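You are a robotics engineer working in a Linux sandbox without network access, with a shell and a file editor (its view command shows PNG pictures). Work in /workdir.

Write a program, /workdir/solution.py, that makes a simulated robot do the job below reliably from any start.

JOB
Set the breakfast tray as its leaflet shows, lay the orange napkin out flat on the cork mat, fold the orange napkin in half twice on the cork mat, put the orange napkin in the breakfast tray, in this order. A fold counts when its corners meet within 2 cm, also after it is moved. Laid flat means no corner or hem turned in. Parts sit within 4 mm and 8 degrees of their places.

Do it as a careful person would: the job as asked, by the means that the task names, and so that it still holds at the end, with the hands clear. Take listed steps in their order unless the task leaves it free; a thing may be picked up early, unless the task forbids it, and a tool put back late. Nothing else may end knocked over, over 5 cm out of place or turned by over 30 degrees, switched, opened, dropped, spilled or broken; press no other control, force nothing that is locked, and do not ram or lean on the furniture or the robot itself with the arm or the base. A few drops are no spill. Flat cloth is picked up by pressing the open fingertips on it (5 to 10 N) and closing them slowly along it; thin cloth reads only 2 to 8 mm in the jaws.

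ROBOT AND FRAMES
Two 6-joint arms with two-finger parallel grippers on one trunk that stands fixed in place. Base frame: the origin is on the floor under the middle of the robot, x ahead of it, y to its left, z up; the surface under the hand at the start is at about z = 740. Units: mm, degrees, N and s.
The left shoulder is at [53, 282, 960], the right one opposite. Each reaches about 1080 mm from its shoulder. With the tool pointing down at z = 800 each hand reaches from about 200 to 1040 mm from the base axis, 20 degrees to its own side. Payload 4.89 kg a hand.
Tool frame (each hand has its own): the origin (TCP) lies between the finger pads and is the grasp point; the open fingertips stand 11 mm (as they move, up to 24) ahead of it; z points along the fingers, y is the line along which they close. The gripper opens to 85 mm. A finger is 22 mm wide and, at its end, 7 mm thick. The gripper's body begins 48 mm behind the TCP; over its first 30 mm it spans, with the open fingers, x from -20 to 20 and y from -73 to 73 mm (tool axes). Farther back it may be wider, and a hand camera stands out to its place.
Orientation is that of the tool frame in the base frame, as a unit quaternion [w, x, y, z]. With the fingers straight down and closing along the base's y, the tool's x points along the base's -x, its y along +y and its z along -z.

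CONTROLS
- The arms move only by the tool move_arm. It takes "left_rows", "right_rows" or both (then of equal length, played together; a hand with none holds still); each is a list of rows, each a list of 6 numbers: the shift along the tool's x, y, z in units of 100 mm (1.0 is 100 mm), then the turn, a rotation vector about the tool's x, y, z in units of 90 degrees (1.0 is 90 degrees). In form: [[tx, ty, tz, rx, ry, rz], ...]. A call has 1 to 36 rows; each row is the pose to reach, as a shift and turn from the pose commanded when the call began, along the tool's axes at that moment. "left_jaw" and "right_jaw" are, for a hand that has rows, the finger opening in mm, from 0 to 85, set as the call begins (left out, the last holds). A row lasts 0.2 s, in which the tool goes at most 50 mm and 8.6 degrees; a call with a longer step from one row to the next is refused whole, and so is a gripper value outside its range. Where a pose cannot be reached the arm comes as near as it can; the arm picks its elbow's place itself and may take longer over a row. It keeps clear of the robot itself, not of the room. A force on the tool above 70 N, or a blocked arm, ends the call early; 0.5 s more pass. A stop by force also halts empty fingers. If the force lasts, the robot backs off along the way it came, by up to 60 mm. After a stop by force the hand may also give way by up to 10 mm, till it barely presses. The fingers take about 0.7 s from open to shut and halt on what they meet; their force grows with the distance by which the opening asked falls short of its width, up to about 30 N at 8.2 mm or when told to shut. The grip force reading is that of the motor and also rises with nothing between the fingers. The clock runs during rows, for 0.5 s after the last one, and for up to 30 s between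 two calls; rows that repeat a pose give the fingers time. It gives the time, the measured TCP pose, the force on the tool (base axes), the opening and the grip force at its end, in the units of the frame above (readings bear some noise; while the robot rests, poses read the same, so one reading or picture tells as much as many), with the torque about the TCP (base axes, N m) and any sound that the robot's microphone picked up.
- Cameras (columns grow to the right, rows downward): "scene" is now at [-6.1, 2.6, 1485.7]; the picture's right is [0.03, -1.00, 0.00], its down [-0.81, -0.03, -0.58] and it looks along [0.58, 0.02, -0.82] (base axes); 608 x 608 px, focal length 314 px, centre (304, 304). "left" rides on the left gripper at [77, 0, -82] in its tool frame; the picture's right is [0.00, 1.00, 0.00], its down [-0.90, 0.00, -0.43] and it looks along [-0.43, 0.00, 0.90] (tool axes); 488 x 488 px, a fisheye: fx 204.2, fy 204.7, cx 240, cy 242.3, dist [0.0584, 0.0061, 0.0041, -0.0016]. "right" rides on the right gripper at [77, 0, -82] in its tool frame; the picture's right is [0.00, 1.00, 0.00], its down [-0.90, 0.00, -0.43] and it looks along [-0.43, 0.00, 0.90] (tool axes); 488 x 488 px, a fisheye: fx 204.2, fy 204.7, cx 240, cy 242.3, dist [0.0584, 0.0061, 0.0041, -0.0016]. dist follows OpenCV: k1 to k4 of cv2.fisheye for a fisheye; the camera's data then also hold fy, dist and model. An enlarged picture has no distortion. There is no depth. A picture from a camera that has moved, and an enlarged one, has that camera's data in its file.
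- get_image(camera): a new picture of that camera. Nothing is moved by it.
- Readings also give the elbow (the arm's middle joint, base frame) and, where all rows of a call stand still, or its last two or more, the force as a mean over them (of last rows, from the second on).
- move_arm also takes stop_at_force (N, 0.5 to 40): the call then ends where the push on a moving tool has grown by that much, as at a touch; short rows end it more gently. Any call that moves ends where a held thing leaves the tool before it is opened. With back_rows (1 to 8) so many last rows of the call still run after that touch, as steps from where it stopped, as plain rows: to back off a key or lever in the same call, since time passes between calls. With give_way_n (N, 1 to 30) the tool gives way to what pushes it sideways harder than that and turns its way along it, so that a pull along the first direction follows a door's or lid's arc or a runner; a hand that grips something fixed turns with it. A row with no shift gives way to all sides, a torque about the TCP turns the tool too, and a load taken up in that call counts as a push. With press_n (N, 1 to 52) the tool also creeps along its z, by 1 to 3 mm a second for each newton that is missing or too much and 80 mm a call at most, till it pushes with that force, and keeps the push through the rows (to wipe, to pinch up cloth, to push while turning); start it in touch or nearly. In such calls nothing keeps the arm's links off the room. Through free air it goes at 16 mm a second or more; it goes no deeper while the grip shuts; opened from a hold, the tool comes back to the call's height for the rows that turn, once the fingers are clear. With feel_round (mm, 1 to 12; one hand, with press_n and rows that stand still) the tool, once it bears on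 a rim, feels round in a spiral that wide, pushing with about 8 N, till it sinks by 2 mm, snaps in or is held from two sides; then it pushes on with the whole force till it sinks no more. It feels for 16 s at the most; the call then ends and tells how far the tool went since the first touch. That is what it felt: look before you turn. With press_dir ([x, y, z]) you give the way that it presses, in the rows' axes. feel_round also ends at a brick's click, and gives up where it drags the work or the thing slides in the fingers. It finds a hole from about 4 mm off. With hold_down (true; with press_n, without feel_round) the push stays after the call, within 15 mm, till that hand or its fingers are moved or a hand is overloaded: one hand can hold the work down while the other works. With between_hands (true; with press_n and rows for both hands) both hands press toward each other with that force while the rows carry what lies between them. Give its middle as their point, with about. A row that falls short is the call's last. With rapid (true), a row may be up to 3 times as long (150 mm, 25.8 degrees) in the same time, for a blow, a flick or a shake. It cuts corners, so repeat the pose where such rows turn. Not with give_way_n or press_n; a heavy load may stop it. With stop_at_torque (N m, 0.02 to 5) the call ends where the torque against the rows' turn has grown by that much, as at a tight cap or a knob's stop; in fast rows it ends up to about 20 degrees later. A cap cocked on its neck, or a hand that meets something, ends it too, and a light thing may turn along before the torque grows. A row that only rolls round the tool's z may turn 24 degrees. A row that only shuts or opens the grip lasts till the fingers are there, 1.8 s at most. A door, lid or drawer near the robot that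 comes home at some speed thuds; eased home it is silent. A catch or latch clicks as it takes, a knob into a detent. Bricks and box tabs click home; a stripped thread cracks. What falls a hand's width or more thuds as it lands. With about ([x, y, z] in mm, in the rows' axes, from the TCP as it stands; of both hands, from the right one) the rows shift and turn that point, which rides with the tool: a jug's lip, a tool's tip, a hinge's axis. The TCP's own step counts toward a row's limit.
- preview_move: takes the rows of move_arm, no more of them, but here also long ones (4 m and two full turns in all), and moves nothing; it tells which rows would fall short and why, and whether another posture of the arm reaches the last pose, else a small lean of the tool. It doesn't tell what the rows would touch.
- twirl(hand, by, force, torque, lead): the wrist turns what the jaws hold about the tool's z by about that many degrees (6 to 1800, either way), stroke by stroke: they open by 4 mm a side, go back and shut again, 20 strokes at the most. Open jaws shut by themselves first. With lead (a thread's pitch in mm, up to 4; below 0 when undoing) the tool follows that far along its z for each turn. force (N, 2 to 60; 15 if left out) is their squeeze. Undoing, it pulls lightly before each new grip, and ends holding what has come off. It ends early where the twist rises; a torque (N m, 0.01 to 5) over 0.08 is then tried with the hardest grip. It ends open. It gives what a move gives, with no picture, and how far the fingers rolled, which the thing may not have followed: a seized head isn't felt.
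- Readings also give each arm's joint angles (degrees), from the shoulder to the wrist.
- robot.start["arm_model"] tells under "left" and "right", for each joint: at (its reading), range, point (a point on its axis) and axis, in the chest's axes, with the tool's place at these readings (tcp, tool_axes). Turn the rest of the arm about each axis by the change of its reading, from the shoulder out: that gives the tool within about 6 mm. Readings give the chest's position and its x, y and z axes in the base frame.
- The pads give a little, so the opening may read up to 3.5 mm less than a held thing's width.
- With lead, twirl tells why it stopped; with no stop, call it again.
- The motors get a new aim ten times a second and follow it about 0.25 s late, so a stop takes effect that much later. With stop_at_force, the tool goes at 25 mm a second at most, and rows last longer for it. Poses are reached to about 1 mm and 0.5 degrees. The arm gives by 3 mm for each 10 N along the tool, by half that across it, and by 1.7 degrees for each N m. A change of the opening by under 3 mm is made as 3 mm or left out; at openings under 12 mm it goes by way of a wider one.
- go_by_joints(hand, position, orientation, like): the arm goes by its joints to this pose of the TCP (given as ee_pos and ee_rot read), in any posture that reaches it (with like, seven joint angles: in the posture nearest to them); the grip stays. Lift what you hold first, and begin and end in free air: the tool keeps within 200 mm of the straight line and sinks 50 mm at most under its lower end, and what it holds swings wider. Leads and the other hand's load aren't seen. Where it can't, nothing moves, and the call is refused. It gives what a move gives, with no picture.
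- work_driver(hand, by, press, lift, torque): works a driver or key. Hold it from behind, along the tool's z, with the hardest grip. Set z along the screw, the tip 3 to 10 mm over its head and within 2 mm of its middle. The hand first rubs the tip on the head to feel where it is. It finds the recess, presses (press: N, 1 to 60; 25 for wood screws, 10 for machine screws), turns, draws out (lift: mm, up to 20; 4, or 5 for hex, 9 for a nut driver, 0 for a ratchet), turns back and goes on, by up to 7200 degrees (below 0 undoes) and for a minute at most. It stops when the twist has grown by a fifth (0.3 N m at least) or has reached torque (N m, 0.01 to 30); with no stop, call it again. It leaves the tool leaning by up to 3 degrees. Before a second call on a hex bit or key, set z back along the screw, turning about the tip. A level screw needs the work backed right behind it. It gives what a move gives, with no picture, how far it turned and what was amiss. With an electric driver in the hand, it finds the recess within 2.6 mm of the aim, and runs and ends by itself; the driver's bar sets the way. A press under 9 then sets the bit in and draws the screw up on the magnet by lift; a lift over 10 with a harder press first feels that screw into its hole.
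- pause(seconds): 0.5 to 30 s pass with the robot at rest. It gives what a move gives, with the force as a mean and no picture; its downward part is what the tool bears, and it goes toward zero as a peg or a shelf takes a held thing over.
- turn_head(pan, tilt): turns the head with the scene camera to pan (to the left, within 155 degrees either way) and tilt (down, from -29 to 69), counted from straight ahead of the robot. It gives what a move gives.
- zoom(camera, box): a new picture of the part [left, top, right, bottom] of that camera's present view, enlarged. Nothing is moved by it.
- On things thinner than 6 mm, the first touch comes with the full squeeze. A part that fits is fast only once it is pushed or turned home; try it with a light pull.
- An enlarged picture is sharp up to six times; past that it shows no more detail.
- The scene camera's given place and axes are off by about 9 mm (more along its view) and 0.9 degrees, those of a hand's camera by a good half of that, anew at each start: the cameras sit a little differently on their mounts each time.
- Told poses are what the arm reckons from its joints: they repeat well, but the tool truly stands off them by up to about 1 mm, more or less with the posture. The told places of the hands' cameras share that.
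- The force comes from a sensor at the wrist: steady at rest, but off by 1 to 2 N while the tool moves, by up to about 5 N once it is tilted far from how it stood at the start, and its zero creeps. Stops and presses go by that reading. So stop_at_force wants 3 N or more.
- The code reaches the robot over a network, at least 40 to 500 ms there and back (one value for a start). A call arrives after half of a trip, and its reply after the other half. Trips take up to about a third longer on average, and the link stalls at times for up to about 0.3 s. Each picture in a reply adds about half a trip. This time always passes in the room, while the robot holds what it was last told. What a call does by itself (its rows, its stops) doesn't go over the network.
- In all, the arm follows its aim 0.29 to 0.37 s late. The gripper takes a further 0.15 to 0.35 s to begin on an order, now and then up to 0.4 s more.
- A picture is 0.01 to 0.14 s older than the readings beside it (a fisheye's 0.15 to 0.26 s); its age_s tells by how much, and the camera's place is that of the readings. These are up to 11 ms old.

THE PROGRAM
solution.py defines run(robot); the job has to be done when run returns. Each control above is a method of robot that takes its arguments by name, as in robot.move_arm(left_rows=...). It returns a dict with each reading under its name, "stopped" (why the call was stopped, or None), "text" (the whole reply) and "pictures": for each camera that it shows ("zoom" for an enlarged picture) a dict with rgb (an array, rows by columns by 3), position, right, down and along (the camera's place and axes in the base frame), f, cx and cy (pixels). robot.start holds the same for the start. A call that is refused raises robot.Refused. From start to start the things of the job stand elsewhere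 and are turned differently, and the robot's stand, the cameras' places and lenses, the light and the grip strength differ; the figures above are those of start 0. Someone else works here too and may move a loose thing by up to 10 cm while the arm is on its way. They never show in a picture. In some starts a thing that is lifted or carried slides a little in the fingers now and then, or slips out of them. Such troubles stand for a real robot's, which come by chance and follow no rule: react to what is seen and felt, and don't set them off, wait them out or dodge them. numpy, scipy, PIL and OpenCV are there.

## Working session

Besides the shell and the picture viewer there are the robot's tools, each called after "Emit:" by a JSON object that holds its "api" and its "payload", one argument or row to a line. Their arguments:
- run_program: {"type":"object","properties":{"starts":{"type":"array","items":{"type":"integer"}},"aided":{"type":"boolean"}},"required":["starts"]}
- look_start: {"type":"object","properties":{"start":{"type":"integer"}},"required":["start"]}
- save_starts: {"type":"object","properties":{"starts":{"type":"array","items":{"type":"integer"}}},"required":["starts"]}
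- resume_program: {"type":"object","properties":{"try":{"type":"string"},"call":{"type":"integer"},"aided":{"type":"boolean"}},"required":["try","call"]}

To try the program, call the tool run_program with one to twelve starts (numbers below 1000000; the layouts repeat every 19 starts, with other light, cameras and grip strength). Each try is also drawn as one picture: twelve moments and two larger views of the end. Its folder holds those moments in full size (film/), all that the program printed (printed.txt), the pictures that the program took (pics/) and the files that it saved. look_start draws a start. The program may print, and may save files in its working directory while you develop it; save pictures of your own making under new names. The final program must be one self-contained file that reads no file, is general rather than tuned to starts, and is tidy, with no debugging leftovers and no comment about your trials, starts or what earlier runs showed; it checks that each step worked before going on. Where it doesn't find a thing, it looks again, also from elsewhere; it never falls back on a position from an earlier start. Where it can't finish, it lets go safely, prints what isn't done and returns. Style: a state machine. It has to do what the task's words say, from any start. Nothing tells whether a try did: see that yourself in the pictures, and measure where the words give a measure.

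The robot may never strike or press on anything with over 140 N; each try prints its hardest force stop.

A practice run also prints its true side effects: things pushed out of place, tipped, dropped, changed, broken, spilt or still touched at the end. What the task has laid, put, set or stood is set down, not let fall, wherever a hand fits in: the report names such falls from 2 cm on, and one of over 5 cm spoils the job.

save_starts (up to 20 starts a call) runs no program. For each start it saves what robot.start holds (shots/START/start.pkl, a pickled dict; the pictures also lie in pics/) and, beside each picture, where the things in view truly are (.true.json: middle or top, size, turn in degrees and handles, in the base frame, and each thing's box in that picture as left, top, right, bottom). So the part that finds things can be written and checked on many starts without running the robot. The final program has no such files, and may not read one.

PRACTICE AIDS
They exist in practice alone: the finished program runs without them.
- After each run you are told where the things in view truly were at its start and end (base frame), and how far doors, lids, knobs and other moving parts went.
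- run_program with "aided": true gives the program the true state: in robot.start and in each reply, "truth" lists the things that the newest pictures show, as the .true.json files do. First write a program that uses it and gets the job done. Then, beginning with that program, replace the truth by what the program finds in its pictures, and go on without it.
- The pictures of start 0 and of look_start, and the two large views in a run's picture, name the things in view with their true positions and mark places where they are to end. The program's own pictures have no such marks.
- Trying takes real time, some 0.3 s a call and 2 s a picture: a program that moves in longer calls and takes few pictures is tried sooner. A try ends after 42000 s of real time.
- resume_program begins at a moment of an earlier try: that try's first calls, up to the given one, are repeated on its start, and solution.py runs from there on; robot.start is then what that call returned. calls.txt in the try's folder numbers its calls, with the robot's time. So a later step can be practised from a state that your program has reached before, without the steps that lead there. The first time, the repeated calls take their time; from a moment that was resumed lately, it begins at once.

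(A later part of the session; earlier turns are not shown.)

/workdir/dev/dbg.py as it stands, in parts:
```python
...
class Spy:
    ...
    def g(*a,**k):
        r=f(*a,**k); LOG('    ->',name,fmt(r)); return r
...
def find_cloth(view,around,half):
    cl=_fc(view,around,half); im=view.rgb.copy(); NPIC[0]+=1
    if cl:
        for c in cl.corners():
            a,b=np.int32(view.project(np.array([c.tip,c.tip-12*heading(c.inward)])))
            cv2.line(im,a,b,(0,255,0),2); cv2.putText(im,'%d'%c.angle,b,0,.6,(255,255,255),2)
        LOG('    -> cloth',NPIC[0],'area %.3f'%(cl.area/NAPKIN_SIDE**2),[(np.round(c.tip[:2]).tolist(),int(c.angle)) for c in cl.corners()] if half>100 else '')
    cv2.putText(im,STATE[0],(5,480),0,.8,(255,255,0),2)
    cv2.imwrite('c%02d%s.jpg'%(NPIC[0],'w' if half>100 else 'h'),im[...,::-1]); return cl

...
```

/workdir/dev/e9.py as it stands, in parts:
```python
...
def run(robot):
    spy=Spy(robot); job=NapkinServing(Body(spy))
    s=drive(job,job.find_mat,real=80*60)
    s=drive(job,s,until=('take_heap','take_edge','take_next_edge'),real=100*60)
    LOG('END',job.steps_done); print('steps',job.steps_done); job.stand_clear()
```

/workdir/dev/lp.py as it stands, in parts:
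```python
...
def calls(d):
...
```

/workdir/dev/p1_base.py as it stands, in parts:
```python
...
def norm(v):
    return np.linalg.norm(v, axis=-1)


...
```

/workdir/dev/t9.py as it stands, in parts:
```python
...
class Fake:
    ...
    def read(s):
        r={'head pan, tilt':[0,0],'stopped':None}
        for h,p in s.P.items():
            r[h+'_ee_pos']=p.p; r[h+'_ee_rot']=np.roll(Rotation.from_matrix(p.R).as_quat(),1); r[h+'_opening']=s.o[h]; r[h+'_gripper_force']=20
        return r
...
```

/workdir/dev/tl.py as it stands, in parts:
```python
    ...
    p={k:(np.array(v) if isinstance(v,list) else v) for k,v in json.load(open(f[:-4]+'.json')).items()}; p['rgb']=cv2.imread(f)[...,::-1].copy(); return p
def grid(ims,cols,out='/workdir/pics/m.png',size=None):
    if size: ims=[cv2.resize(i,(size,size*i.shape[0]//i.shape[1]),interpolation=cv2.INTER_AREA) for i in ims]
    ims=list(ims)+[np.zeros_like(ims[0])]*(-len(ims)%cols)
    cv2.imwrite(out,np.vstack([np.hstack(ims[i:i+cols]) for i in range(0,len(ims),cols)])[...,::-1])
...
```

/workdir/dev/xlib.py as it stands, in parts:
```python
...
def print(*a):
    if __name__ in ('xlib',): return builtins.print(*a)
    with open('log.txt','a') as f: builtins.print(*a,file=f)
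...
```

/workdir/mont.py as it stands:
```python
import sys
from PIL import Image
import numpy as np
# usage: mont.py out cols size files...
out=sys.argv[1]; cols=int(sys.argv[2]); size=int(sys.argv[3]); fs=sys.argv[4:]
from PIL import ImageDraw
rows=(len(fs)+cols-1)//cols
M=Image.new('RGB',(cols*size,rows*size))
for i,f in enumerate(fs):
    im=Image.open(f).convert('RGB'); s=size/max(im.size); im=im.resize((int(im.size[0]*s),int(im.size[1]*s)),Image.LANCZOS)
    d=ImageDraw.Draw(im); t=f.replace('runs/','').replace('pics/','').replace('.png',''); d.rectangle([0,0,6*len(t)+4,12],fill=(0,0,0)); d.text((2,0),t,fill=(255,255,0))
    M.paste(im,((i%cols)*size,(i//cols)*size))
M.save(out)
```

Emit:
{"api": "run_program", "payload": {
  "starts": [38,39,40,41,43,47,48,49,52,53,54,55],
  "aided": true
}}

```text
start 38: the program ran to its end; ended at 803 s after 317 calls; force stops 0; side effects: none; picture: runs/045_start38/film.png
truly, at the start (base frame, mm): egg cup middle [620.0, -327.0, 763.0], turned -99.0 degrees; boiled egg middle [646.0, -479.0, 767.0], turned 27.0 degrees; salt pot middle [620.0, -168.0, 768.0], turned 9.0 degrees; pepper pot middle [616.0, -104.0, 768.0], turned 99.0 degrees; little jam jar middle [578.0, -243.0, 762.0], turned 9.0 degrees; orange napkin middle [728.0, 420.0, 760.0], its own corners [[690.0, 433.0, 743.0], [741.0, 335.0, 743.0], [767.0, 536.0, 752.0], [696.0, 510.0, 740.0]], 22% lying open; cork mat top [763.0, 125.0, 743.0], turned -90.0 degrees; breakfast tray top [788.0, -220.0, 746.0], turned -90.0 degrees; egg ring middle [606.0, -402.0, 746.0], turned -90.0 degrees; breakfast tray middle [788.0, -260.0, 752.0], turned -90.0 degrees
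truly, at the end (base frame, mm): egg cup middle [868.0, -379.0, 769.0], turned -105.0 degrees; boiled egg middle [868.0, -379.0, 797.0], turned 26.0 degrees; salt pot middle [756.0, -379.0, 774.0], turned 9.0 degrees; pepper pot middle [704.0, -379.0, 774.0], turned 99.0 degrees; little jam jar middle [810.0, -379.0, 768.0], turned 10.0 degrees; orange napkin middle [837.0, 130.0, 748.0], its own corners [[734.0, 170.0, 744.0], [828.0, 316.0, 756.0], [706.0, 55.0, 744.0], [911.0, 31.0, 756.0]], 51% lying open; cork mat top [763.0, 125.0, 743.0], turned -90.0 degrees; breakfast tray top [788.0, -220.0, 746.0], turned -90.0 degrees; rack post middle [643.0, 870.0, 872.0], turned -90.0 degrees; egg ring middle [606.0, -402.0, 746.0], turned -90.0 degrees
steps 1

start 39: the program ran to its end; ended at 984 s after 462 calls; force stops 0; side effects: none; picture: runs/045_start39/film.png
truly, at the start (base frame, mm): egg cup middle [499.0, -271.0, 763.0], turned -81.0 degrees; boiled egg middle [517.0, -383.0, 771.0], turned -94.0 degrees; salt pot middle [513.0, -181.0, 768.0], turned -163.0 degrees; pepper pot middle [530.0, -61.0, 768.0], turned -5.0 degrees; little jam jar middle [514.0, -457.0, 762.0], turned 66.0 degrees; orange napkin middle [657.0, 454.0, 758.0], its own corners [[615.0, 467.0, 745.0], [640.0, 379.0, 741.0], [657.0, 536.0, 756.0], [644.0, 545.0, 741.0]], 20% lying open; cork mat top [663.0, 175.0, 743.0], turned -90.0 degrees; breakfast tray top [688.0, -170.0, 746.0], turned -90.0 degrees; egg ring middle [517.0, -383.0, 746.0], turned -94.0 degrees; breakfast tray middle [688.0, -210.0, 752.0], turned -90.0 degrees
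truly, at the end (base frame, mm): egg cup middle [770.0, -330.0, 769.0], turned -81.0 degrees; boiled egg middle [770.0, -330.0, 797.0], turned -94.0 degrees; salt pot middle [657.0, -330.0, 774.0], turned -163.0 degrees; pepper pot middle [605.0, -330.0, 774.0], turned -6.0 degrees; little jam jar middle [711.0, -330.0, 768.0], turned 65.0 degrees; orange napkin middle [491.0, 166.0, 717.0], its own corners [[607.0, 22.0, 752.0], [607.0, 305.0, 755.0], [442.0, 308.0, 625.0], [432.0, 32.0, 630.0]], 62% lying open; cork mat top [663.0, 175.0, 743.0], turned -90.0 degrees; breakfast tray top [688.0, -170.0, 746.0], turned -90.0 degrees; egg ring middle [517.0, -384.0, 746.0], turned -94.0 degrees; rack post middle [543.0, 920.0, 872.0], turned -90.0 degrees; brownie middle [588.0, -762.0, 762.0], turned -87.0 degrees; rack post middle [613.0, 920.0, 872.0], turned -90.0 degrees
steps 1

start 40: the program ran to its end; ended at 166 s after 140 calls; force stops 0; side effects: none; picture: runs/045_start40/film.png
truly, at the start (base frame, mm): egg cup middle [447.0, -326.0, 763.0], turned 118.0 degrees; boiled egg middle [447.0, -642.0, 767.0], turned 97.0 degrees; salt pot middle [469.0, -488.0, 768.0], turned 155.0 degrees; pepper pot middle [407.0, -242.0, 768.0], turned 135.0 degrees; little jam jar middle [456.0, -409.0, 762.0], turned 104.0 degrees; orange napkin middle [592.0, 258.0, 761.0], its own corners [[566.0, 282.0, 741.0], [604.0, 178.0, 743.0], [542.0, 284.0, 741.0], [581.0, 364.0, 741.0]], 19% lying open; cork mat top [613.0, -25.0, 743.0], turned -90.0 degrees; breakfast tray top [638.0, -370.0, 746.0], turned -90.0 degrees; breakfast tray middle [638.0, -410.0, 752.0], turned -90.0 degrees; egg ring middle [456.0, -552.0, 746.0], turned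 -90.0 degrees; breakfast tray leaflet middle [922.0, -429.0, 873.0], turned -83.0 degrees
truly, at the end (base frame, mm): egg cup middle [720.0, -529.0, 769.0], turned 119.0 degrees; boiled egg middle [720.0, -529.0, 797.0], turned 101.0 degrees; salt pot middle [469.0, -488.0, 768.0], turned 155.0 degrees; pepper pot middle [407.0, -242.0, 768.0], turned 135.0 degrees; little jam jar middle [662.0, -529.0, 768.0], turned 103.0 degrees; orange napkin middle [592.0, 258.0, 761.0], its own corners [[566.0, 282.0, 741.0], [604.0, 178.0, 743.0], [542.0, 284.0, 741.0], [581.0, 364.0, 741.0]], 19% lying open; cork mat top [613.0, -25.0, 743.0], turned -90.0 degrees; breakfast tray top [638.0, -370.0, 746.0], turned -90.0 degrees; rack post middle [493.0, 720.0, 872.0], turned -90.0 degrees; rack post middle [563.0, 720.0, 872.0], turned -90.0 degrees; rack post middle [633.0, 720.0, 872.0], turned -90.0 degrees; egg ring middle [456.0, -552.0, 746.0], turned -90.0 degrees; rack post middle [703.0, 720.0, 872.0], turned -90.0 degrees
in search_parts
    tries = self.attempt("find the " + self.part.name, 5)
  File "solution.py", line 852, in attempt
    raise Stuck("could not " + what)
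<run_path>.Stuck: could not find the salt pot

in search_parts
    tries = self.attempt("find the " + self.part.name, 5)
  File "solution.py", line 852, in attempt
    raise Stuck("could not " + what)
<run_path>.Stuck: could not find the salt pot

steps 0

start 41: the program ran to its end; ended at 874 s after 463 calls; force stops 0; side effects: none; picture: runs/045_start41/film.png
truly, at the start (base frame, mm): egg cup middle [571.0, -322.0, 763.0], turned 68.0 degrees; boiled egg middle [647.0, -475.0, 771.0], turned -109.0 degrees; salt pot middle [564.0, -122.0, 768.0], turned -96.0 degrees; pepper pot middle [552.0, -205.0, 768.0], turned -65.0 degrees; little jam jar middle [554.0, -532.0, 762.0], turned -89.0 degrees; orange napkin middle [789.0, 429.0, 760.0], its own corners [[772.0, 451.0, 741.0], [758.0, 347.0, 742.0], [908.0, 485.0, 741.0], [837.0, 514.0, 741.0]], 26% lying open; cork mat top [713.0, 125.0, 743.0], turned -90.0 degrees; breakfast tray top [738.0, -220.0, 746.0], turned -90.0 degrees; breakfast tray middle [738.0, -260.0, 752.0], turned -90.0 degrees; egg ring middle [647.0, -475.0, 746.0], turned -109.0 degrees
truly, at the end (base frame, mm): egg cup middle [815.0, -382.0, 769.0], turned 71.0 degrees; boiled egg middle [815.0, -383.0, 797.0], turned -108.0 degrees; salt pot middle [704.0, -380.0, 774.0], turned -96.0 degrees; pepper pot middle [651.0, -381.0, 774.0], turned -58.0 degrees; little jam jar middle [758.0, -381.0, 768.0], turned -81.0 degrees; orange napkin middle [811.0, 121.0, 751.0], its own corners [[830.0, 163.0, 757.0], [737.0, 159.0, 757.0], [727.0, -18.0, 750.0], [712.0, 210.0, 744.0]], 37% lying open; cork mat top [713.0, 125.0, 743.0], turned -90.0 degrees; breakfast tray top [736.0, -221.0, 746.0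], turned -91.0 degrees; rack post middle [593.0, 870.0, 872.0], turned -90.0 degrees; egg ring middle [647.0, -476.0, 746.0], turned -108.0 degrees; rack post middle [663.0, 870.0, 872.0], turned -90.0 degrees
steps 1

start 43: the program ran to its end; ended at 773 s after 353 calls; force stops 0; side effects: none; picture: runs/045_start43/film.png
truly, at the start (base frame, mm): egg cup middle [665.0, -596.0, 763.0], turned -92.0 degrees; boiled egg middle [548.0, -504.0, 771.0], turned -95.0 degrees; salt pot middle [573.0, -223.0, 768.0], turned 11.0 degrees; pepper pot middle [561.0, -444.0, 768.0], turned 94.0 degrees; little jam jar middle [560.0, -346.0, 762.0], turned -82.0 degrees; orange napkin middle [691.0, 333.0, 762.0], its own corners [[673.0, 370.0, 742.0], [653.0, 260.0, 742.0], [642.0, 349.0, 786.0], [725.0, 425.0, 741.0]], 18% lying open; cork mat top [713.0, 25.0, 743.0], turned -90.0 degrees; breakfast tray top [738.0, -320.0, 746.0], turned -90.0 degrees; egg ring middle [548.0, -504.0, 746.0], turned -95.0 degrees; breakfast tray middle [738.0, -360.0, 752.0], turned -90.0 degrees
truly, at the end (base frame, mm): egg cup middle [818.0, -479.0, 769.0], turned -92.0 degrees; boiled egg middle [818.0, -479.0, 797.0], turned -125.0 degrees; salt pot middle [706.0, -479.0, 774.0], turned 11.0 degrees; pepper pot middle [654.0, -478.0, 774.0], turned 94.0 degrees; little jam jar middle [760.0, -479.0, 768.0], turned -81.0 degrees; orange napkin middle [807.0, 35.0, 749.0], its own corners [[798.0, 143.0, 763.0], [700.0, 56.0, 750.0], [839.0, -169.0, 753.0], [709.0, 30.0, 758.0]], 41% lying open; cork mat top [713.0, 25.0, 743.0], turned -90.0 degrees; breakfast tray top [738.0, -320.0, 746.0], turned -90.0 degrees; rack post middle [593.0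, 770.0, 872.0], turned -90.0 degrees; rack post middle [663.0, 770.0, 872.0], turned -90.0 degrees; egg ring middle [548.0, -504.0, 746.0], turned -95.0 degrees
steps 1

start 47: the program ran to its end; ended at 807 s after 331 calls; force stops 0; side effects: none; picture: runs/045_start47/film.png
truly, at the start (base frame, mm): egg cup middle [645.0, -373.0, 763.0], turned -8.0 degrees; boiled egg middle [673.0, -515.0, 767.0], turned -106.0 degrees; salt pot middle [653.0, -188.0, 768.0], turned 72.0 degrees; pepper pot middle [759.0, -527.0, 768.0], turned 44.0 degrees; little jam jar middle [667.0, -300.0, 762.0], turned 73.0 degrees; orange napkin middle [785.0, 366.0, 763.0], its own corners [[781.0, 395.0, 741.0], [769.0, 280.0, 742.0], [754.0, 336.0, 786.0], [818.0, 465.0, 741.0]], 19% lying open; cork mat top [813.0, 75.0, 743.0], turned -90.0 degrees; breakfast tray top [838.0, -270.0, 746.0], turned -90.0 degrees; egg ring middle [656.0, -452.0, 746.0], turned -90.0 degrees; breakfast tray middle [838.0, -310.0, 752.0], turned -90.0 degrees
truly, at the end (base frame, mm): egg cup middle [919.0, -430.0, 769.0], turned -18.0 degrees; boiled egg middle [918.0, -430.0, 797.0], turned -105.0 degrees; salt pot middle [807.0, -430.0, 774.0], turned 72.0 degrees; pepper pot middle [754.0, -430.0, 774.0], turned 44.0 degrees; little jam jar middle [862.0, -430.0, 768.0], turned 73.0 degrees; orange napkin middle [793.0, 262.0, 751.0], its own corners [[686.0, 166.0, 744.0], [850.0, 270.0, 746.0], [879.0, 263.0, 746.0], [705.0, 171.0, 744.0]], 33% lying open; cork mat top [813.0, 75.0, 743.0], turned -90.0 degrees; breakfast tray top [838.0, -270.0, 746.0], turned -90.0 degrees; rack post middle [693.0, 820.0, 872.0], turned -90.0 degrees
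steps 1

start 48: the program ran to its end; ended at 607 s after 325 calls; force stops 1, the hardest at 88 N; side effects: none; picture: runs/045_start48/film.png
truly, at the start (base frame, mm): egg cup middle [304.0, -320.0, 763.0], turned -86.0 degrees; boiled egg middle [357.0, -513.0, 767.0], turned -100.0 degrees; salt pot middle [276.0, -90.0, 768.0], turned -67.0 degrees; pepper pot middle [273.0, -212.0, 768.0], turned 132.0 degrees; little jam jar middle [332.0, -235.0, 762.0], turned -95.0 degrees; orange napkin middle [418.0, 458.0, 762.0], its own corners [[398.0, 476.0, 741.0], [432.0, 374.0, 743.0], [368.0, 499.0, 754.0], [418.0, 560.0, 741.0]], 17% lying open; cork mat top [463.0, 125.0, 743.0], turned -90.0 degrees; breakfast tray top [488.0, -220.0, 746.0], turned -90.0 degrees; breakfast tray middle [488.0, -260.0, 752.0], turned -90.0 degrees; breakfast tray leaflet middle [796.0, -88.0, 873.0], turned -82.0 degrees; egg ring middle [306.0, -402.0, 746.0], turned -90.0 degrees
truly, at the end (base frame, mm): egg cup middle [570.0, -381.0, 769.0], turned -87.0 degrees; boiled egg middle [570.0, -381.0, 797.0], turned -100.0 degrees; salt pot middle [457.0, -381.0, 774.0], turned -67.0 degrees; pepper pot middle [405.0, -381.0, 774.0], turned 102.0 degrees; little jam jar middle [511.0, -381.0, 768.0], turned -96.0 degrees; orange napkin middle [498.0, -223.0, 751.0], its own corners [[559.0, -152.0, 757.0], [540.0, -145.0, 755.0], [558.0, -142.0, 749.0], [550.0, -147.0, 758.0]], 25% lying open; cork mat top [463.0, 125.0, 743.0], turned -90.0 degrees; breakfast tray top [488.0, -221.0, 746.0], turned -90.0 degrees; rack post middle [483.0, 870.0, 872.0], turned -90.0 degrees; rack post middle [413.0, 870.0, 872.0], turned -90.0 degrees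; rack post middle [553.0, 870.0, 872.0], turned -90.0 degrees; rack post middle [343.0, 870.0, 872.0], turned -90.0 degrees; egg ring middle [306.0, -402.0, 746.0], turned -90.0 degrees; lemon square middle [488.0, -812.0, 762.0], turned -92.0 degrees; brownie middle [388.0, -812.0, 762.0], turned -87.0 degrees
steps 4

start 49: the program ran to its end; ended at 264 s after 202 calls; force stops 0; side effects: bt salt on the floor; picture: runs/045_start49/film.png
truly, at the start (base frame, mm): egg cup middle [749.0, -420.0, 763.0], turned -77.0 degrees; boiled egg middle [675.0, -278.0, 767.0], turned -47.0 degrees; salt pot middle [633.0, -57.0, 768.0], turned -101.0 degrees; pepper pot middle [627.0, -119.0, 768.0], turned -100.0 degrees; little jam jar middle [645.0, -186.0, 762.0], turned -13.0 degrees; orange napkin middle [843.0, 474.0, 759.0], its own corners [[812.0, 479.0, 743.0], [851.0, 384.0, 742.0], [792.0, 528.0, 764.0], [805.0, 546.0, 741.0]], 20% lying open; cork mat top [813.0, 175.0, 743.0], turned -90.0 degrees; breakfast tray top [838.0, -170.0, 746.0], turned -90.0 degrees; egg ring middle [656.0, -352.0, 746.0], turned -90.0 degrees; breakfast tray middle [838.0, -210.0, 752.0], turned -90.0 degrees
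truly, at the end (base frame, mm): egg cup middle [920.0, -328.0, 769.0], turned -25.0 degrees; boiled egg middle [921.0, -328.0, 797.0], turned -46.0 degrees; salt pot middle [700.0, 156.0, 16.0], turned 153.0 degrees; pepper pot middle [627.0, -119.0, 768.0], turned -100.0 degrees; little jam jar middle [862.0, -328.0, 768.0], turned -3.0 degrees; orange napkin middle [843.0, 474.0, 759.0], its own corners [[812.0, 479.0, 743.0], [851.0, 384.0, 742.0], [792.0, 528.0, 764.0], [805.0, 546.0, 741.0]], 20% lying open; cork mat top [813.0, 175.0, 743.0], turned -90.0 degrees; breakfast tray top [839.0, -169.0, 746.0], turned -90.0 degrees
in search_parts
    tries = self.attempt("find the " + self.part.name, 5)
  File "solution.py", line 852, in attempt
    raise Stuck("could not " + what)
<run_path>.Stuck: could not find the salt pot

in search_parts
    tries = self.attempt("find the " + self.part.name, 5)
  File "solution.py", line 852, in attempt
    raise Stuck("could not " + what)
<run_path>.Stuck: could not find the salt pot

steps 0

start 52: the program ran to its end; ended at 754 s after 336 calls; force stops 0; side effects: none; picture: runs/045_start52/film.png
truly, at the start (base frame, mm): egg cup middle [248.0, -669.0, 763.0], turned -108.0 degrees; boiled egg middle [295.0, -572.0, 767.0], turned 139.0 degrees; salt pot middle [380.0, -494.0, 768.0], turned -135.0 degrees; pepper pot middle [352.0, -542.0, 768.0], turned -121.0 degrees; little jam jar middle [320.0, -634.0, 762.0], turned -144.0 degrees; orange napkin middle [854.0, -250.0, 763.0], its own corners [[865.0, -211.0, 741.0], [785.0, -297.0, 743.0], [850.0, -216.0, 767.0], [958.0, -195.0, 741.0]], 20% lying open; cork mat top [663.0, -486.0, 743.0], turned -135.0 degrees; breakfast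 tray top [437.0, -748.0, 746.0], turned -135.0 degrees; breakfast tray middle [409.0, -776.0, 752.0], turned -135.0 degrees; egg ring middle [180.0, -748.0, 746.0], turned -135.0 degrees
truly, at the end (base frame, mm): egg cup middle [382.0, -918.0, 769.0], turned -109.0 degrees; boiled egg middle [382.0, -918.0, 797.0], turned 120.0 degrees; salt pot middle [303.0, -839.0, 774.0], turned -105.0 degrees; pepper pot middle [265.0, -801.0, 774.0], turned -123.0 degrees; little jam jar middle [340.0, -876.0, 768.0], turned -145.0 degrees; orange napkin middle [781.0, -406.0, 749.0], its own corners [[669.0, -395.0, 744.0], [791.0, -557.0, 752.0], [652.0, -403.0, 745.0], [766.0, -317.0, 744.0]], 40% lying open; cork mat top [663.0, -486.0, 743.0], turned -135.0 degrees; breakfast tray top [437.0, -748.0, 746.0], turned -135.0 degrees; egg ring middle [180.0, -748.0, 746.0], turned -135.0 degrees; breakfast tray middle [409.0, -776.0, 752.0], turned -135.0 degrees
steps 1

start 53: the program ran to its end; ended at 834 s after 425 calls; force stops 0; side effects: none; picture: runs/045_start53/film.png
truly, at the start (base frame, mm): egg cup middle [500.0, -469.0, 763.0], turned -94.0 degrees; boiled egg middle [535.0, -650.0, 767.0], turned -106.0 degrees; salt pot middle [523.0, -261.0, 768.0], turned -31.0 degrees; pepper pot middle [501.0, -324.0, 768.0], turned 58.0 degrees; little jam jar middle [512.0, -405.0, 762.0], turned -91.0 degrees; orange napkin middle [691.0, 272.0, 760.0], its own corners [[650.0, 294.0, 742.0], [703.0, 197.0, 743.0], [687.0, 369.0, 761.0], [646.0, 351.0, 741.0]], 19% lying open; cork mat top [663.0, -25.0, 743.0], turned -90.0 degrees; breakfast tray top [688.0, -370.0, 746.0], turned -90.0 degrees; breakfast tray middle [688.0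, -410.0, 752.0], turned -90.0 degrees; egg ring middle [506.0, -552.0, 746.0], turned -90.0 degrees
truly, at the end (base frame, mm): egg cup middle [767.0, -531.0, 769.0], turned -135.0 degrees; boiled egg middle [766.0, -531.0, 797.0], turned -106.0 degrees; salt pot middle [655.0, -529.0, 774.0], turned -40.0 degrees; pepper pot middle [602.0, -529.0, 774.0], turned 57.0 degrees; little jam jar middle [709.0, -530.0, 768.0], turned -91.0 degrees; orange napkin middle [788.0, 36.0, 749.0], its own corners [[742.0, 164.0, 752.0], [786.0, -39.0, 744.0], [851.0, -136.0, 750.0], [659.0, 43.0, 744.0]], 50% lying open; cork mat top [663.0, -25.0, 743.0], turned -90.0 degrees; breakfast tray top [687.0, -370.0, 746.0], turned -90.0 degrees; rack post middle [543.0, 720.0, 872.0], turned -90.0 degrees; rack post middle [613.0, 720.0, 872.0], turned -90.0 degrees; egg ring middle [506.0, -552.0, 746.0], turned -90.0 degrees; rack post middle [683.0, 720.0, 872.0], turned -90.0 degrees
steps 1

start 54: the program ran to its end; ended at 741 s after 331 calls; force stops 0; side effects: none; picture: runs/045_start54/film.png
truly, at the start (base frame, mm): egg cup middle [662.0, -385.0, 763.0], turned -93.0 degrees; boiled egg middle [661.0, -507.0, 771.0], turned -78.0 degrees; salt pot middle [605.0, -87.0, 768.0], turned -94.0 degrees; pepper pot middle [677.0, -233.0, 768.0], turned 162.0 degrees; little jam jar middle [641.0, -306.0, 762.0], turned -81.0 degrees; orange napkin middle [854.0, 369.0, 760.0], its own corners [[823.0, 384.0, 741.0], [879.0, 289.0, 741.0], [840.0, 369.0, 776.0], [837.0, 489.0, 741.0]], 23% lying open; cork mat top [813.0, 75.0, 743.0], turned -90.0 degrees; breakfast tray top [838.0, -270.0, 746.0], turned -90.0 degrees; egg ring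 middle [661.0, -507.0, 746.0], turned -78.0 degrees; breakfast tray middle [838.0, -310.0, 752.0], turned -90.0 degrees
truly, at the end (base frame, mm): egg cup middle [919.0, -430.0, 769.0], turned -93.0 degrees; boiled egg middle [919.0, -430.0, 797.0], turned -77.0 degrees; salt pot middle [807.0, -429.0, 774.0], turned -95.0 degrees; pepper pot middle [754.0, -430.0, 774.0], turned 162.0 degrees; little jam jar middle [861.0, -429.0, 768.0], turned -80.0 degrees; orange napkin middle [796.0, 278.0, 748.0], its own corners [[711.0, 255.0, 744.0], [775.0, 107.0, 759.0], [783.0, 184.0, 744.0], [783.0, 402.0, 752.0]], 51% lying open; cork mat top [813.0, 75.0, 743.0], turned -90.0 degrees; breakfast tray top [838.0, -270.0, 746.0], turned -90.0 degrees; rack post middle [693.0, 820.0, 872.0], turned -90.0 degrees; egg ring middle [661.0, -507.0, 746.0], turned -77.0 degrees
steps 1

start 55: the program ran to its end; ended at 211 s after 146 calls; force stops 0; side effects: none; picture: runs/045_start55/film.png
truly, at the start (base frame, mm): egg cup middle [545.0, -356.0, 763.0], turned -94.0 degrees; boiled egg middle [584.0, -555.0, 767.0], turned 112.0 degrees; salt pot middle [558.0, -161.0, 768.0], turned 160.0 degrees; pepper pot middle [528.0, -221.0, 768.0], turned -87.0 degrees; little jam jar middle [541.0, -290.0, 762.0], turned -92.0 degrees; orange napkin middle [702.0, 375.0, 759.0], its own corners [[662.0, 389.0, 741.0], [683.0, 289.0, 742.0], [725.0, 470.0, 754.0], [678.0, 458.0, 741.0]], 22% lying open; cork mat top [713.0, 75.0, 743.0], turned -90.0 degrees; breakfast tray top [738.0, -270.0, 746.0], turned -90.0 degrees; breakfast tray middle [738.0, -310.0, 752.0], turned -90.0 degrees; egg ring middle [556.0, -452.0, 746.0], turned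 -90.0 degrees
truly, at the end (base frame, mm): egg cup middle [819.0, -429.0, 769.0], turned -54.0 degrees; boiled egg middle [819.0, -429.0, 797.0], turned 112.0 degrees; salt pot middle [549.0, -110.0, 759.0], turned -175.0 degrees; pepper pot middle [528.0, -221.0, 768.0], turned -87.0 degrees; little jam jar middle [761.0, -429.0, 768.0], turned -94.0 degrees; orange napkin middle [702.0, 375.0, 759.0], its own corners [[662.0, 389.0, 741.0], [683.0, 289.0, 742.0], [725.0, 470.0, 754.0], [678.0, 458.0, 741.0]], 22% lying open; cork mat top [713.0, 75.0, 743.0], turned -90.0 degrees; breakfast tray top [738.0, -270.0, 746.0], turned -90.0 degrees; rack post middle [593.0, 820.0, 872.0], turned -90.0 degrees; rack post middle [663.0, 820.0, 872.0], turned -90.0 degrees; egg ring middle [556.0, -452.0, 746.0], turned -90.0 degrees
in search_parts
    tries = self.attempt("find the " + self.part.name, 5)
  File "solution.py", line 852, in attempt
    raise Stuck("could not " + what)
<run_path>.Stuck: could not find the salt pot

in search_parts
    tries = self.attempt("find the " + self.part.name, 5)
  File "solution.py", line 852, in attempt
    raise Stuck("could not " + what)
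<run_path>.Stuck: could not find the salt pot

steps 0
```

```bash
cd /workdir; cat > story <<'P'
#!/bin/bash
python3 /workdir/sm.py $1 | sed 's/choose pick carry seat check/P/g; s/choose tell_salt pick carry seat check/S/g; s/choose search//g; s/lay_across!S/X/g; s/next_edge([^)]*) //g; s/ edge([^)]*)//g'
P
chmod +x story; ./story 045
```

```text
045_start38   [317 803.2s r4986 (.22) s P P choose pick carry seat!S check S P choose find INS heap(.23) draw(.27) draw!L(.25) INS heap(.25) draw(.37) draw(.3) draw!L(.31) INS heap(.28) draw(.19) draw(.32) draw(.38) X(.41) X(.57) X(.5) INS(.51) sides(.46) spread!L(.39) regroup draw(.51) X
045_start39   [462 983.6s r6173 (.2) s choose pick carry seat!S check choose pick carry seat!S check s P S choose pick carry seat!S!S check choose find INS heap(.2) draw(.28) draw(.32) X(.62) X(.71) INS(.71) sides(.66) spread!S(.62) slide_back(.99) INS sides(.9) spread!L(.7) regroup(.7) draw(.48) X(.44) X(.75) INS(.76) sides(.68) spread!S(.66) slide_back(.97) INS sides(.88) spread!S(.66) slide_back(.98) INS sides(.88) spread!S(.65) slide_back(.97) INS sides(.89) spread!S(.66) slide_back(.98) INS sides(.89) spread!L(.7) regroup(.7) draw(.42) X(.76) INS(.76) sides(.68) spread!S(.62) slide_back(.98) INS sides(.9) spread!S(.62) slide_back(.97) INS sides(.89) spread!S
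045_start40   [140 166.0s r342 (.19) s P P P choose tell_salt searchs s s s s sraise Stuck("could not " + what)<run_path>.Stuck: could not find the salt pot searchsraise Stuck("could not " + what)<run_path>.Stuck: could not find the salt pot
045_start41   [463 874.0s r5143 (.26) s P P choose pick s s choose pick carry seat start_over searchs choose pick carry seat!S check S choose pick carry seat!S!S check choose find INS heap(.26) draw(.3) draw(.35) draw(.3) draw(.41) X(.41) X(.73) INS(.74) sides(.7) spread!S(.71) slide_back(.96) INS fold_once!L{154,265}(.75) regroup draw(.3) X(.49) INS sides(.46) spread!L(.34) regroup(.33) draw(.39) X(.37) X
045_start43   [353 773.4s r4836 (.18) s P P P choose tell_salt pick carry seat!S check P choose find INS heap(.19) draw(.29) draw(.47) X(.6) INS(.6) sides(.54) spread!S(.61) slide_back(.96) INS fold_once{5,7}(.48) check_strip{295}(.49) scoop_end(.47) fold_twice{12}(.25) check_tray serve(.27) check_served{23} INS heap(.24) draw(.47) X(.53) X(.71) INS(.72) sides(.64) INS(.67) sides(.59) spread!S(.56) slide_back(.97) INS sides(.89) spread!L(.72) regroup(.73) draw(.47) X
045_start47   [331 806.9s r4811 (.19) s P P P choose tell_salt pick carry seat!S check P choose find INS heap(.19) draw(.37) X(.34) X(.49) lay_across(.42) X(.76) INS(.76) sides(.69) spread!L(.51) regroup(.51) draw(.6) X(.63) INS(.64) INS sides(.6) spread!S(.55) slide_back(.94) INS sides(.88) spread!S(.66) slide_back(.97) INS fold_once{5,12}(.48) check_strip{295}(.5) scoop_end(.47) fold_twice{27}(.25) INS heap(.24) draw
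045_start48   [325 607.5s r2962 (.17) s P P P s s choose tell_salt pick carry seat!S check P choose find INS heap(.17) draw(.25) draw(.48) X(.57) INS(.58) INS sides(.52) spread!S(.54) slide_back(.95) INS sides!S(.9) spread!S(.66) slide_back(.97) INS sides!L(.9) spread!S(.66) slide_back(.98) INS fold_once{3,15}(.49) check_strip{295}(.5) sweep_end(.45) fold_twice{27}(.27) check_tray serve(.25) check_served{20} serve(.25) check_served{20}
045_start49   [202 263.8s r558 (.2) s choose pick carry seat start_over!S!S searchs P P P choose tell_salt pick carry!L start_over searchs s s s s sraise Stuck("could not " + what)<run_path>.Stuck: could not find the salt pot searchsraise Stuck("could not " + what)<run_path>.Stuck: could not find the salt pot
045_start52   [336 754.1s r4870 (.2) s P P P S choose pick carry seat!S!S check choose find INS heap(.18) draw(.3) draw(.51) X(.53) X(.78) INS(.79) sides(.73) INS(.76) sides(.69) spread!S(.61) slide_back(.97) INS fold_once{10,16}(.48) check_strip{293}(.49) scoop_end(.47) fold_twice{23}(.26) INS heap(.25) draw(.33) draw(.45) X(.48) X(.45) lay_across!L(.39) regroup(.39) draw(.37) X
045_start53   [425 834.2s r4976 (.19) s choose pick carry seat start_over!S searchs P P P choose tell_salt pick start_over searchs choose tell_salt pick carry seat!S!S check P choose find INS heap(.18) draw(.25) draw(.43) X(.57) INS(.57) sides(.52) spread!L(.33) regroup(.33) draw(.42) X(.43) X(.65) INS(.67) sides(.61) spread!S(.67) slide_back(.98) INS sides(.89) spread!L(.66) regroup draw(.39) X(.46) X(.56) INS(.56) sides(.51) spread!L(.33) regroup(.33) draw(.41) X
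045_start54   [331 741.1s r4875 (.23) s P P P S P choose find INS heap(.23) draw(.35) draw(.53) X(.36) X(.37) regroup(.37) draw(.27) draw(.44) X(.56) X(.67) INS(.68) sides(.63) spread!S(.65) slide_back(.99) INS sides(.9) spread!L(.67) regroup(.67) draw(.52) regroup(.52) draw(.53) regroup(.53) draw(.51) regroup(.51) draw
045_start55   [146 211.0s r366 (.22) s P P P s choose tell_salt pick carry!L start_over searchs s s s sraise Stuck("could not " + what)<run_path>.Stuck: could not find the salt pot searchsraise Stuck("could not " + what)<run_path>.Stuck: could not find the salt pot
```

```bash
cd /workdir; python3 - <<'P'
import glob,re
for d in sorted(glob.glob('runs/045_*')):
    L=open(d+'/log.txt').read().split('\n'); st=''; calls=[]
    for i,l in enumerate(L):
        if l.startswith('STATE'):
            if st=='spread':
                print(d[-2:],pin,'|',' '.join(calls))
            st=l.split()[1]; calls=[]
        elif l.startswith('  [') and 'move_arm' in l:
            og=re.findall(r' o(-?[\d.]+) g([\d.]+)',l)
            s=','.join('%s/%d'%(o,float(g)) for o,g in og)
            if st=='take_sides' and 'jaw=0.0' in l: pin=s
            if 'jaw' not in l: calls.append(('T' if 'stop_at' in l else '')+s)
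        elif 'left the' in l: calls.append('LEFT')
        elif 'TAUT' in l: calls.append('<'+' '.join(l.split()[3:6:2])+'>')
P
```

```text
38 5.7/5,1.9/8 | 0.0/23,1.9/8 LEFT
39 2.4/5,2.0/31 | 2.4/5,2.0/32 2.4/5,2.0/32 T2.4/5,2.0/31 <15 286> 2.4/5,2.0/31 2.4/6,2.0/32 52.0/0 52.0/0
39 2.0/31,5.6/3 | 2.0/31,0.0/25 LEFT
39 2.0/11,2.0/31 | 2.0/10,2.0/31 2.0/10,2.0/32 T2.0/11,2.0/31 <14 284> 2.0/10,2.0/31 2.0/10,2.0/31 52.0/0 52.4/0
39 2.0/11,2.0/31 | 2.0/10,2.0/31 2.0/11,2.0/32 T2.0/11,2.0/31 <12 283> 2.0/11,2.0/31 2.0/11,2.0/31 52.4/0 52.0/0
39 2.4/6,3.2/3 | 2.4/6,2.0/31 2.4/6,2.0/31 T2.4/6,2.0/31 <14 286> 2.4/6,2.0/31 2.4/6,2.0/31 52.0/0 52.0/0
39 2.0/31,4.0/5 | 2.0/31,2.0/32 2.0/31,2.0/31 T2.0/31,2.0/31 <16 286> 2.0/32,2.0/32 2.0/31,2.0/32 52.4/0 52.0/0
39 2.0/31,5.6/3 | 2.0/31,0.0/25 LEFT
39 2.0/31,2.8/3 | 2.0/31,1.6/31 2.0/32,1.6/31 T2.0/32,1.6/31 <19 287> 2.0/31,1.6/31 2.0/31,1.6/31 52.0/0 51.6/0
39 4.0/3,2.0/12 | 2.0/32,2.0/13 2.0/31,2.0/12 T2.0/31,2.0/12 <16 284> 2.0/31,2.0/12 2.0/31,2.0/12 52.4/0 52.0/0
41 5.6/3,2.5/4 | 1.6/21,2.5/4 1.6/21,2.5/4 T1.6/21,2.5/4 <31 293> 1.6/22,2.5/4 1.6/21,2.5/4 52.1/0 52.4/0
41 5.6/2,1.9/22 | 0.0/18,1.9/21 LEFT
43 2.0/37,3.2/5 | 2.0/37,3.2/4 2.0/36,3.2/5 T2.0/36,3.2/4 <21 277> 2.0/36,3.2/4 2.0/36,3.2/4 52.0/0 52.4/0
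43 2.4/37,2.0/36 | 2.4/36,2.0/37 2.4/37,2.0/36 T2.4/36,2.0/37 <8 277> 2.4/36,2.0/37 2.4/36,2.0/36 51.7/0 52.9/0
43 2.0/36,6.0/11 | 2.0/37,0.0/9 LEFT
47 1.9/10,6.1/4 | 1.9/10,0.0/24 LEFT
47 6.7/7,3.2/4 | 1.9/29,3.2/4 1.9/29,3.2/4 T1.9/30,3.2/3 <14 280> 1.9/29,3.2/4 1.9/29,3.2/3 52.5/0 52.8/0
47 1.6/29,1.9/29 | 1.6/29,1.9/29 1.6/29,1.9/29 T1.6/30,1.9/29 <15 274> 1.6/29,1.9/29 1.6/29,1.9/29 52.5/0 52.5/0
48 2.1/37,2.7/12 | 2.1/37,2.7/11 2.1/37,2.7/12 T2.1/37,2.7/12 <20 285> 2.1/37,2.7/12 2.1/37,2.7/12 52.5/0 52.5/0
48 2.3/6,2.1/9 | 2.3/6,2.1/9 2.3/6,2.1/8 T2.3/6,2.1/8 <21 282> 2.3/6,2.1/8 2.3/6,2.1/8 52.7/0 52.5/0
48 2.1/37,2.1/37 | 2.1/37,2.1/37 2.1/37,2.1/37 T2.1/37,2.1/38 <20 287> 2.1/37,2.1/38 2.1/37,2.1/38 52.5/0 52.7/0
52 2.0/9,2.3/30 | 2.0/10,2.3/30 2.0/10,2.3/31 T2.0/10,2.3/30 <5 273> 2.0/9,2.3/31 2.0/9,2.3/31 52.0/0 52.8/0
53 2.0/32,6.4/4 | 2.0/33,0.0/20 LEFT
53 2.5/7,2.5/6 | 2.5/6,2.5/6 2.5/6,2.0/6 T2.5/6,2.5/6 <17 286> 2.5/6,2.0/6 2.0/7,2.0/6 52.1/0 52.4/0
53 2.5/7,5.6/4 | 2.5/7,0.0/26 LEFT
53 2.0/32,5.3/3 | 2.0/32,0.0/26 LEFT
54 2.0/34,2.4/4 | 2.0/34,2.4/3 2.0/34,2.4/4 T2.0/34,2.4/3 <17 284> 2.0/34,2.4/3 2.0/34,2.4/3 52.4/0 52.4/0
54 2.4/9,5.5/4 | 2.0/8,0.0/28 LEFT
```

```bash
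cd /workdir; cat > pn.py <<'P'
import glob,re,sys,json,numpy as np,collections
R=collections.defaultdict(list)
for d in sorted(sum([glob.glob('runs/%s_*'%r) for r in sys.argv[1:]],[])):
    L=open(d+'/log.txt').read().split('\n'); st=''; nap=None
    for i,l in enumerate(L):
        if l.startswith('STATE'): st=l.split()[1]; nap0=nap
        elif l.startswith('     nap'): nap=np.array(json.loads(l[9:l.rindex(']')+1]))
        elif 'move_arm' in l and 'jaw=0.0' in l and nap is not None:
            n1=np.array(json.loads(L[i+1][9:L[i+1].rindex(']')+1])) if L[i+1].startswith('     nap') else nap
            nx=next((m for m in L[i+1:] if 'move_arm' in m),'')
            pv=[m for m in L[:i] if 'move_arm' in m][-2:]
            for h,p,o,g,F in re.findall(r'\| (.) (\[.*?\]) o(-?[\d.]+) g([\d.]+) F(\[.*?\])',l):
                m=re.search(r'\| %s \[.*?\] o(-?[\d.]+)'%h,nx); o2=float(m.group(1)) if m else -1
                per=lambda c:np.linalg.norm(c-np.roll(c,1,0),axis=1)
                Fs=[re.search(r'\| %s (\[.*?\]) o(-?[\d.]+) g([\d.]+) F(\[.*?\])'%h,q).groups() for q in pv]
                R[st].append((float(o),o2,d[5:],h,json.loads(p),(per(nap0)-per(n1)).round().astype(int).tolist(),[(json.loads(f[0])[2],f[1],f[2],json.loads(f[3])[2]) for f in Fs],json.loads(F)))
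for st,v in R.items():
    print(st,len(v),'high',sum(x[0]>4.5 for x in v),'high&lost',sum(x[0]>4.5 and 0<=x[1]<.5 for x in v),'low&lost',sum(.5<x[0]<=4.5 and 0<=x[1]<.5 for x in v),'empty',sum(x[0]<=.5 for x in v))
for x in sorted(R['take_sides'],key=lambda x:-x[0])[:16]+sorted(R['take_sides'])[:6]: print(*x)
P
python3 pn.py 045
```

```text
take_heap 14 high 4 high&lost 0 low&lost 0 empty 0
take_edge 42 high 8 high&lost 2 low&lost 0 empty 3
take_next_edge 18 high 7 high&lost 1 low&lost 0 empty 1
take_sides 62 high 12 high&lost 10 low&lost 0 empty 2
fold_once 10 high 1 high&lost 1 low&lost 0 empty 0
scoop_end 3 high 2 high&lost 0 low&lost 0 empty 0
serve 3 high 0 high&lost 0 low&lost 0 empty 0
sweep_end 1 high 0 high&lost 0 low&lost 0 empty 0
6.7 1.9 045_start47 l [830.8, 178.7, 768.8] [-11, 32, -11, 25] [(766.3, '41.9', '1.0', 9.1), (768.5, '14.1', '1.2', 7.0)] [0.7, -0.2, 7.2]
6.4 0.0 045_start53 r [768.0, -192.8, 769.1] [-5, 21, 5, -5] [(766.4, '43.1', '0.9', 8.3), (768.6, '14.3', '1.3', 5.9)] [-3.0, -0.6, 9.5]
6.1 0.0 045_start47 r [775.9, -66.2, 768.3] [-2, 34, -7, 30] [(766.3, '42.2', '0.8', 7.5), (768.4, '14.1', '0.3', 6.6)] [-3.2, -2.0, 9.7]
6.0 0.0 045_start43 r [626.4, -131.2, 768.6] [37, -7, 31, -3] [(766.2, '42.0', '1.0', 9.0), (768.4, '13.6', '0.9', 6.7)] [-1.3, -1.2, 8.9]
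5.7 0.0 045_start38 l [782.7, 228.7, 768.8] [-2, 36, 19, 3] [(767.2, '42.6', '0.0', 1.8), (768.9, '14.4', '0.8', 7.3)] [0.8, 0.0, 7.5]
5.6 0.0 045_start39 r [560.5, 31.6, 768.4] [32, -1, 33, 0] [(766.5, '42.8', '1.3', 9.7), (768.5, '14.4', '0.8', 7.0)] [-1.9, 0.6, 7.1]
5.6 0.0 045_start39 r [579.3, 23.0, 768.6] [30, -1, 31, -2] [(766.4, '42.4', '1.3', 8.6), (768.7, '14.0', '0.8', 7.2)] [-2.3, 0.9, 7.5]
5.6 1.6 045_start41 l [758.2, 260.3, 768.2] [25, -11, 32, -3] [(766.2, '42.8', '1.7', 8.5), (768.3, '13.9', '1.4', 7.7)] [-1.7, 0.9, 7.5]
5.6 0.0 045_start41 l [849.5, 226.2, 768.9] [-3, 0, -4, 39] [(766.7, '42.8', '1.0', 7.5), (769.0, '13.9', '2.2', 6.6)] [0.1, 0.7, 6.1]
5.6 0.0 045_start53 r [570.0, -154.9, 768.3] [34, -4, 32, 0] [(766.5, '42.3', '1.1', 8.4), (768.8, '14.0', '1.8', 6.9)] [-3.1, -0.1, 7.9]
5.5 0.0 045_start54 r [718.0, -70.3, 768.5] [31, -3, 27, -4] [(766.5, '42.9', '0.9', 8.2), (768.4, '14.1', '1.3', 6.1)] [-1.9, 1.1, 6.3]
5.3 0.0 045_start53 r [751.9, -124.7, 768.8] [31, 0, 5, 0] [(766.7, '42.3', '1.0', 8.5), (768.8, '14.0', '1.6', 7.6)] [0.4, 0.5, 6.9]
4.0 2.0 045_start39 r [579.9, 18.6, 768.5] [31, -3, 32, -1] [(766.5, '42.8', '1.4', 8.5), (768.6, '14.4', '0.5', 6.4)] [-2.0, -1.3, 10.1]
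4.0 2.0 045_start39 l [563.3, 312.7, 768.4] [31, -10, 35, -1] [(766.4, '42.4', '0.8', 7.6), (768.4, '14.0', '1.0', 7.5)] [-1.2, 0.5, 6.8]
3.2 2.0 045_start39 r [575.6, 29.1, 768.6] [32, -4, 31, 1] [(766.6, '42.0', '0.9', 8.2), (768.9, '14.4', '1.5', 6.0)] [-1.9, 1.3, 6.5]
3.2 3.2 045_start43 r [816.4, -96.9, 768.3] [17, 2, 4, 12] [(766.2, '42.3', '0.2', 8.3), (768.4, '13.9', '1.5', 7.2)] [-0.9, -1.2, 7.1]
0.0 52.0 045_start43 r [702.4, -104.2, 768.0] [29, -3, 34, -2] [(766.4, '42.0', '1.4', 8.0), (768.3, '12.1', '0.6', 6.4)] [1.0, 1.4, 4.9]
0.0 52.0 045_start52 l [699.7, -224.1, 764.7] [-1, 28, -10, 26] [(765.7, '42.4', '1.2', 8.0), (765.1, '12.0', '0.9', 7.5)] [-1.2, -0.1, 5.3]
1.6 1.6 045_start47 l [731.2, 240.2, 768.3] [-1, 23, -12, 40] [(766.1, '42.9', '0.8', 8.4), (768.4, '14.4', '1.1', 5.8)] [-0.5, 0.6, 5.8]
1.9 1.9 045_start38 r [839.9, -39.6, 768.4] [-2, 36, 19, 3] [(766.4, '42.6', '0.9', 6.7), (768.5, '14.4', '1.1', 5.7)] [1.1, 1.8, 4.7]
1.9 1.9 045_start41 r [735.4, -1.9, 768.7] [-3, 0, -4, 39] [(766.6, '43.1', '1.3', 7.9), (768.9, '14.3', '1.9', 7.6)] [1.6, -1.1, 7.6]
1.9 1.9 045_start47 l [774.1, 210.4, 768.3] [-2, 34, -7, 30] [(766.1, '42.9', '1.5', 10.6), (768.4, '13.1', '0.9', 7.8)] [-2.5, 0.5, 7.6]
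```

```bash
cd /workdir; cat > fl.py <<'P'
import glob,re,sys,subprocess
fs=[]
for d in sorted(glob.glob('runs/%s_*'%sys.argv[1])):
    L=open(d+'/log.txt').read().split('\n')
    for i,l in enumerate(L):
        if l.startswith('RESULT inspect') and 'open' in l and float(l.split('open ')[1].split()[0])>.9:
            n=[m for m in L[:i] if '-> cloth' in m][-1].split(); fs.append('%s/c%02dw.jpg'%(d,int(n[2])))
            print(d[-2:],n[2],n[4],re.sub(r'\s+',' ',l[22:].split(' d01')[0]),L[i+1][6:10])
subprocess.run(['python3','mont.py','pics/m.png','5','290']+fs)
P
python3 fl.py 045
```

```text
39 9 1.029 sides [300.6 294.6 301.8 293.2] gaps [17.6 3.3 8.8 4.4] | open 0.99 top 756.0 z [744. 744. 755. 744.] take
39 15 1.017 sides [303.1 291.9 297.8 295.3] gaps [29.1 1.6 12.4 2.5] | open 0.97 top 768.0 z [744. 744. 756. 768.] take
39 17 1.022 sides [302.7 292.8 298.5 294.9] gaps [22.3 3.2 11.4 1.8] | open 0.98 top 768.0 z [744. 744. 757. 768.] take
39 19 1.020 sides [301.8 292.3 298.9 293.3] gaps [19.6 2.8 12.4 1.6] | open 0.97 top 767.0 z [744. 744. 757. 767.] take
39 21 1.024 sides [301.7 293.2 299.8 294. ] gaps [17.6 2.7 11.6 1.6] | open 0.98 top 767.0 z [744. 744. 757. 767.] take
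39 26 1.020 sides [298.1 292.7 306. 291.8] gaps [ 6.5 16.6 3.1 7.7] | open 0.98 top 763.0 z [753. 748. 744. 754.] take
39 28 1.021 sides [297.6 292.7 307.1 290.6] gaps [ 6.2 14.5 2.5 7.8] | open 0.97 top 761.0 z [753. 750. 744. 754.] take
41 11 1.006 sides [297.2 287.7 296.9 292.4] gaps [ 6.9 11.5 4.5 3.1] | open 0.96 top 753.0 z [744. 744. 746. 744.] fold
43 8 1.010 sides [297.3 287. 301.2 291.7] gaps [ 3.7 10.4 2.8 4. ] | open 0.96 top 755.0 z [744. 746. 744. 746.] fold
43 24 1.006 sides [300. 286.3 299.4 290.3] gaps [ 7.3 19.9 1.3 3. ] | open 0.97 top 759.0 z [747. 747. 744. 759.] take
47 14 0.984 sides [294.8 285.3 302.2 282.5] gaps [ 6.4 11.6 1.5 11.9] | open 0.94 top 763.0 z [744. 744. 749. 748.] take
47 16 1.012 sides [299.1 286.3 300.9 291.4] gaps [ 4.3 8.1 1.9 11.3] | open 0.97 top 757.0 z [744. 744. 746. 748.] fold
48 9 0.992 sides [295.1 282.6 305.9 285.7] gaps [ 5.1 17.2 4.2 5.4] | open 0.95 top 756.0 z [747. 747. 744. 755.] take
48 11 1.006 sides [298. 283.6 304.4 291.1] gaps [ 4.2 15.6 4.6 6.3] | open 0.97 top 755.0 z [744. 747. 744. 755.] take
48 13 1.014 sides [300.1 287.1 300.7 291.9] gaps [ 6.1 12.1 5. 5. ] | open 0.98 top 755.0 z [744. 747. 744. 755.] fold
52 10 1.013 sides [291.4 292.9 302.6 291.6] gaps [4.2 9.8 3. 6.7] | open 0.97 top 758.0 z [744. 744. 744. 755.] fold
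53 12 1.018 sides [300.6 289.6 299. 292.7] gaps [ 4.8 17. 1.2 3. ] | open 0.98 top 761.0 z [756. 748. 744. 761.] take
54 13 1.026 sides [296.5 296.4 303.1 289.7] gaps [17.8 9.8 3. 2.1] | open 0.99 top 762.0 z [744. 744. 744. 744.] take
```

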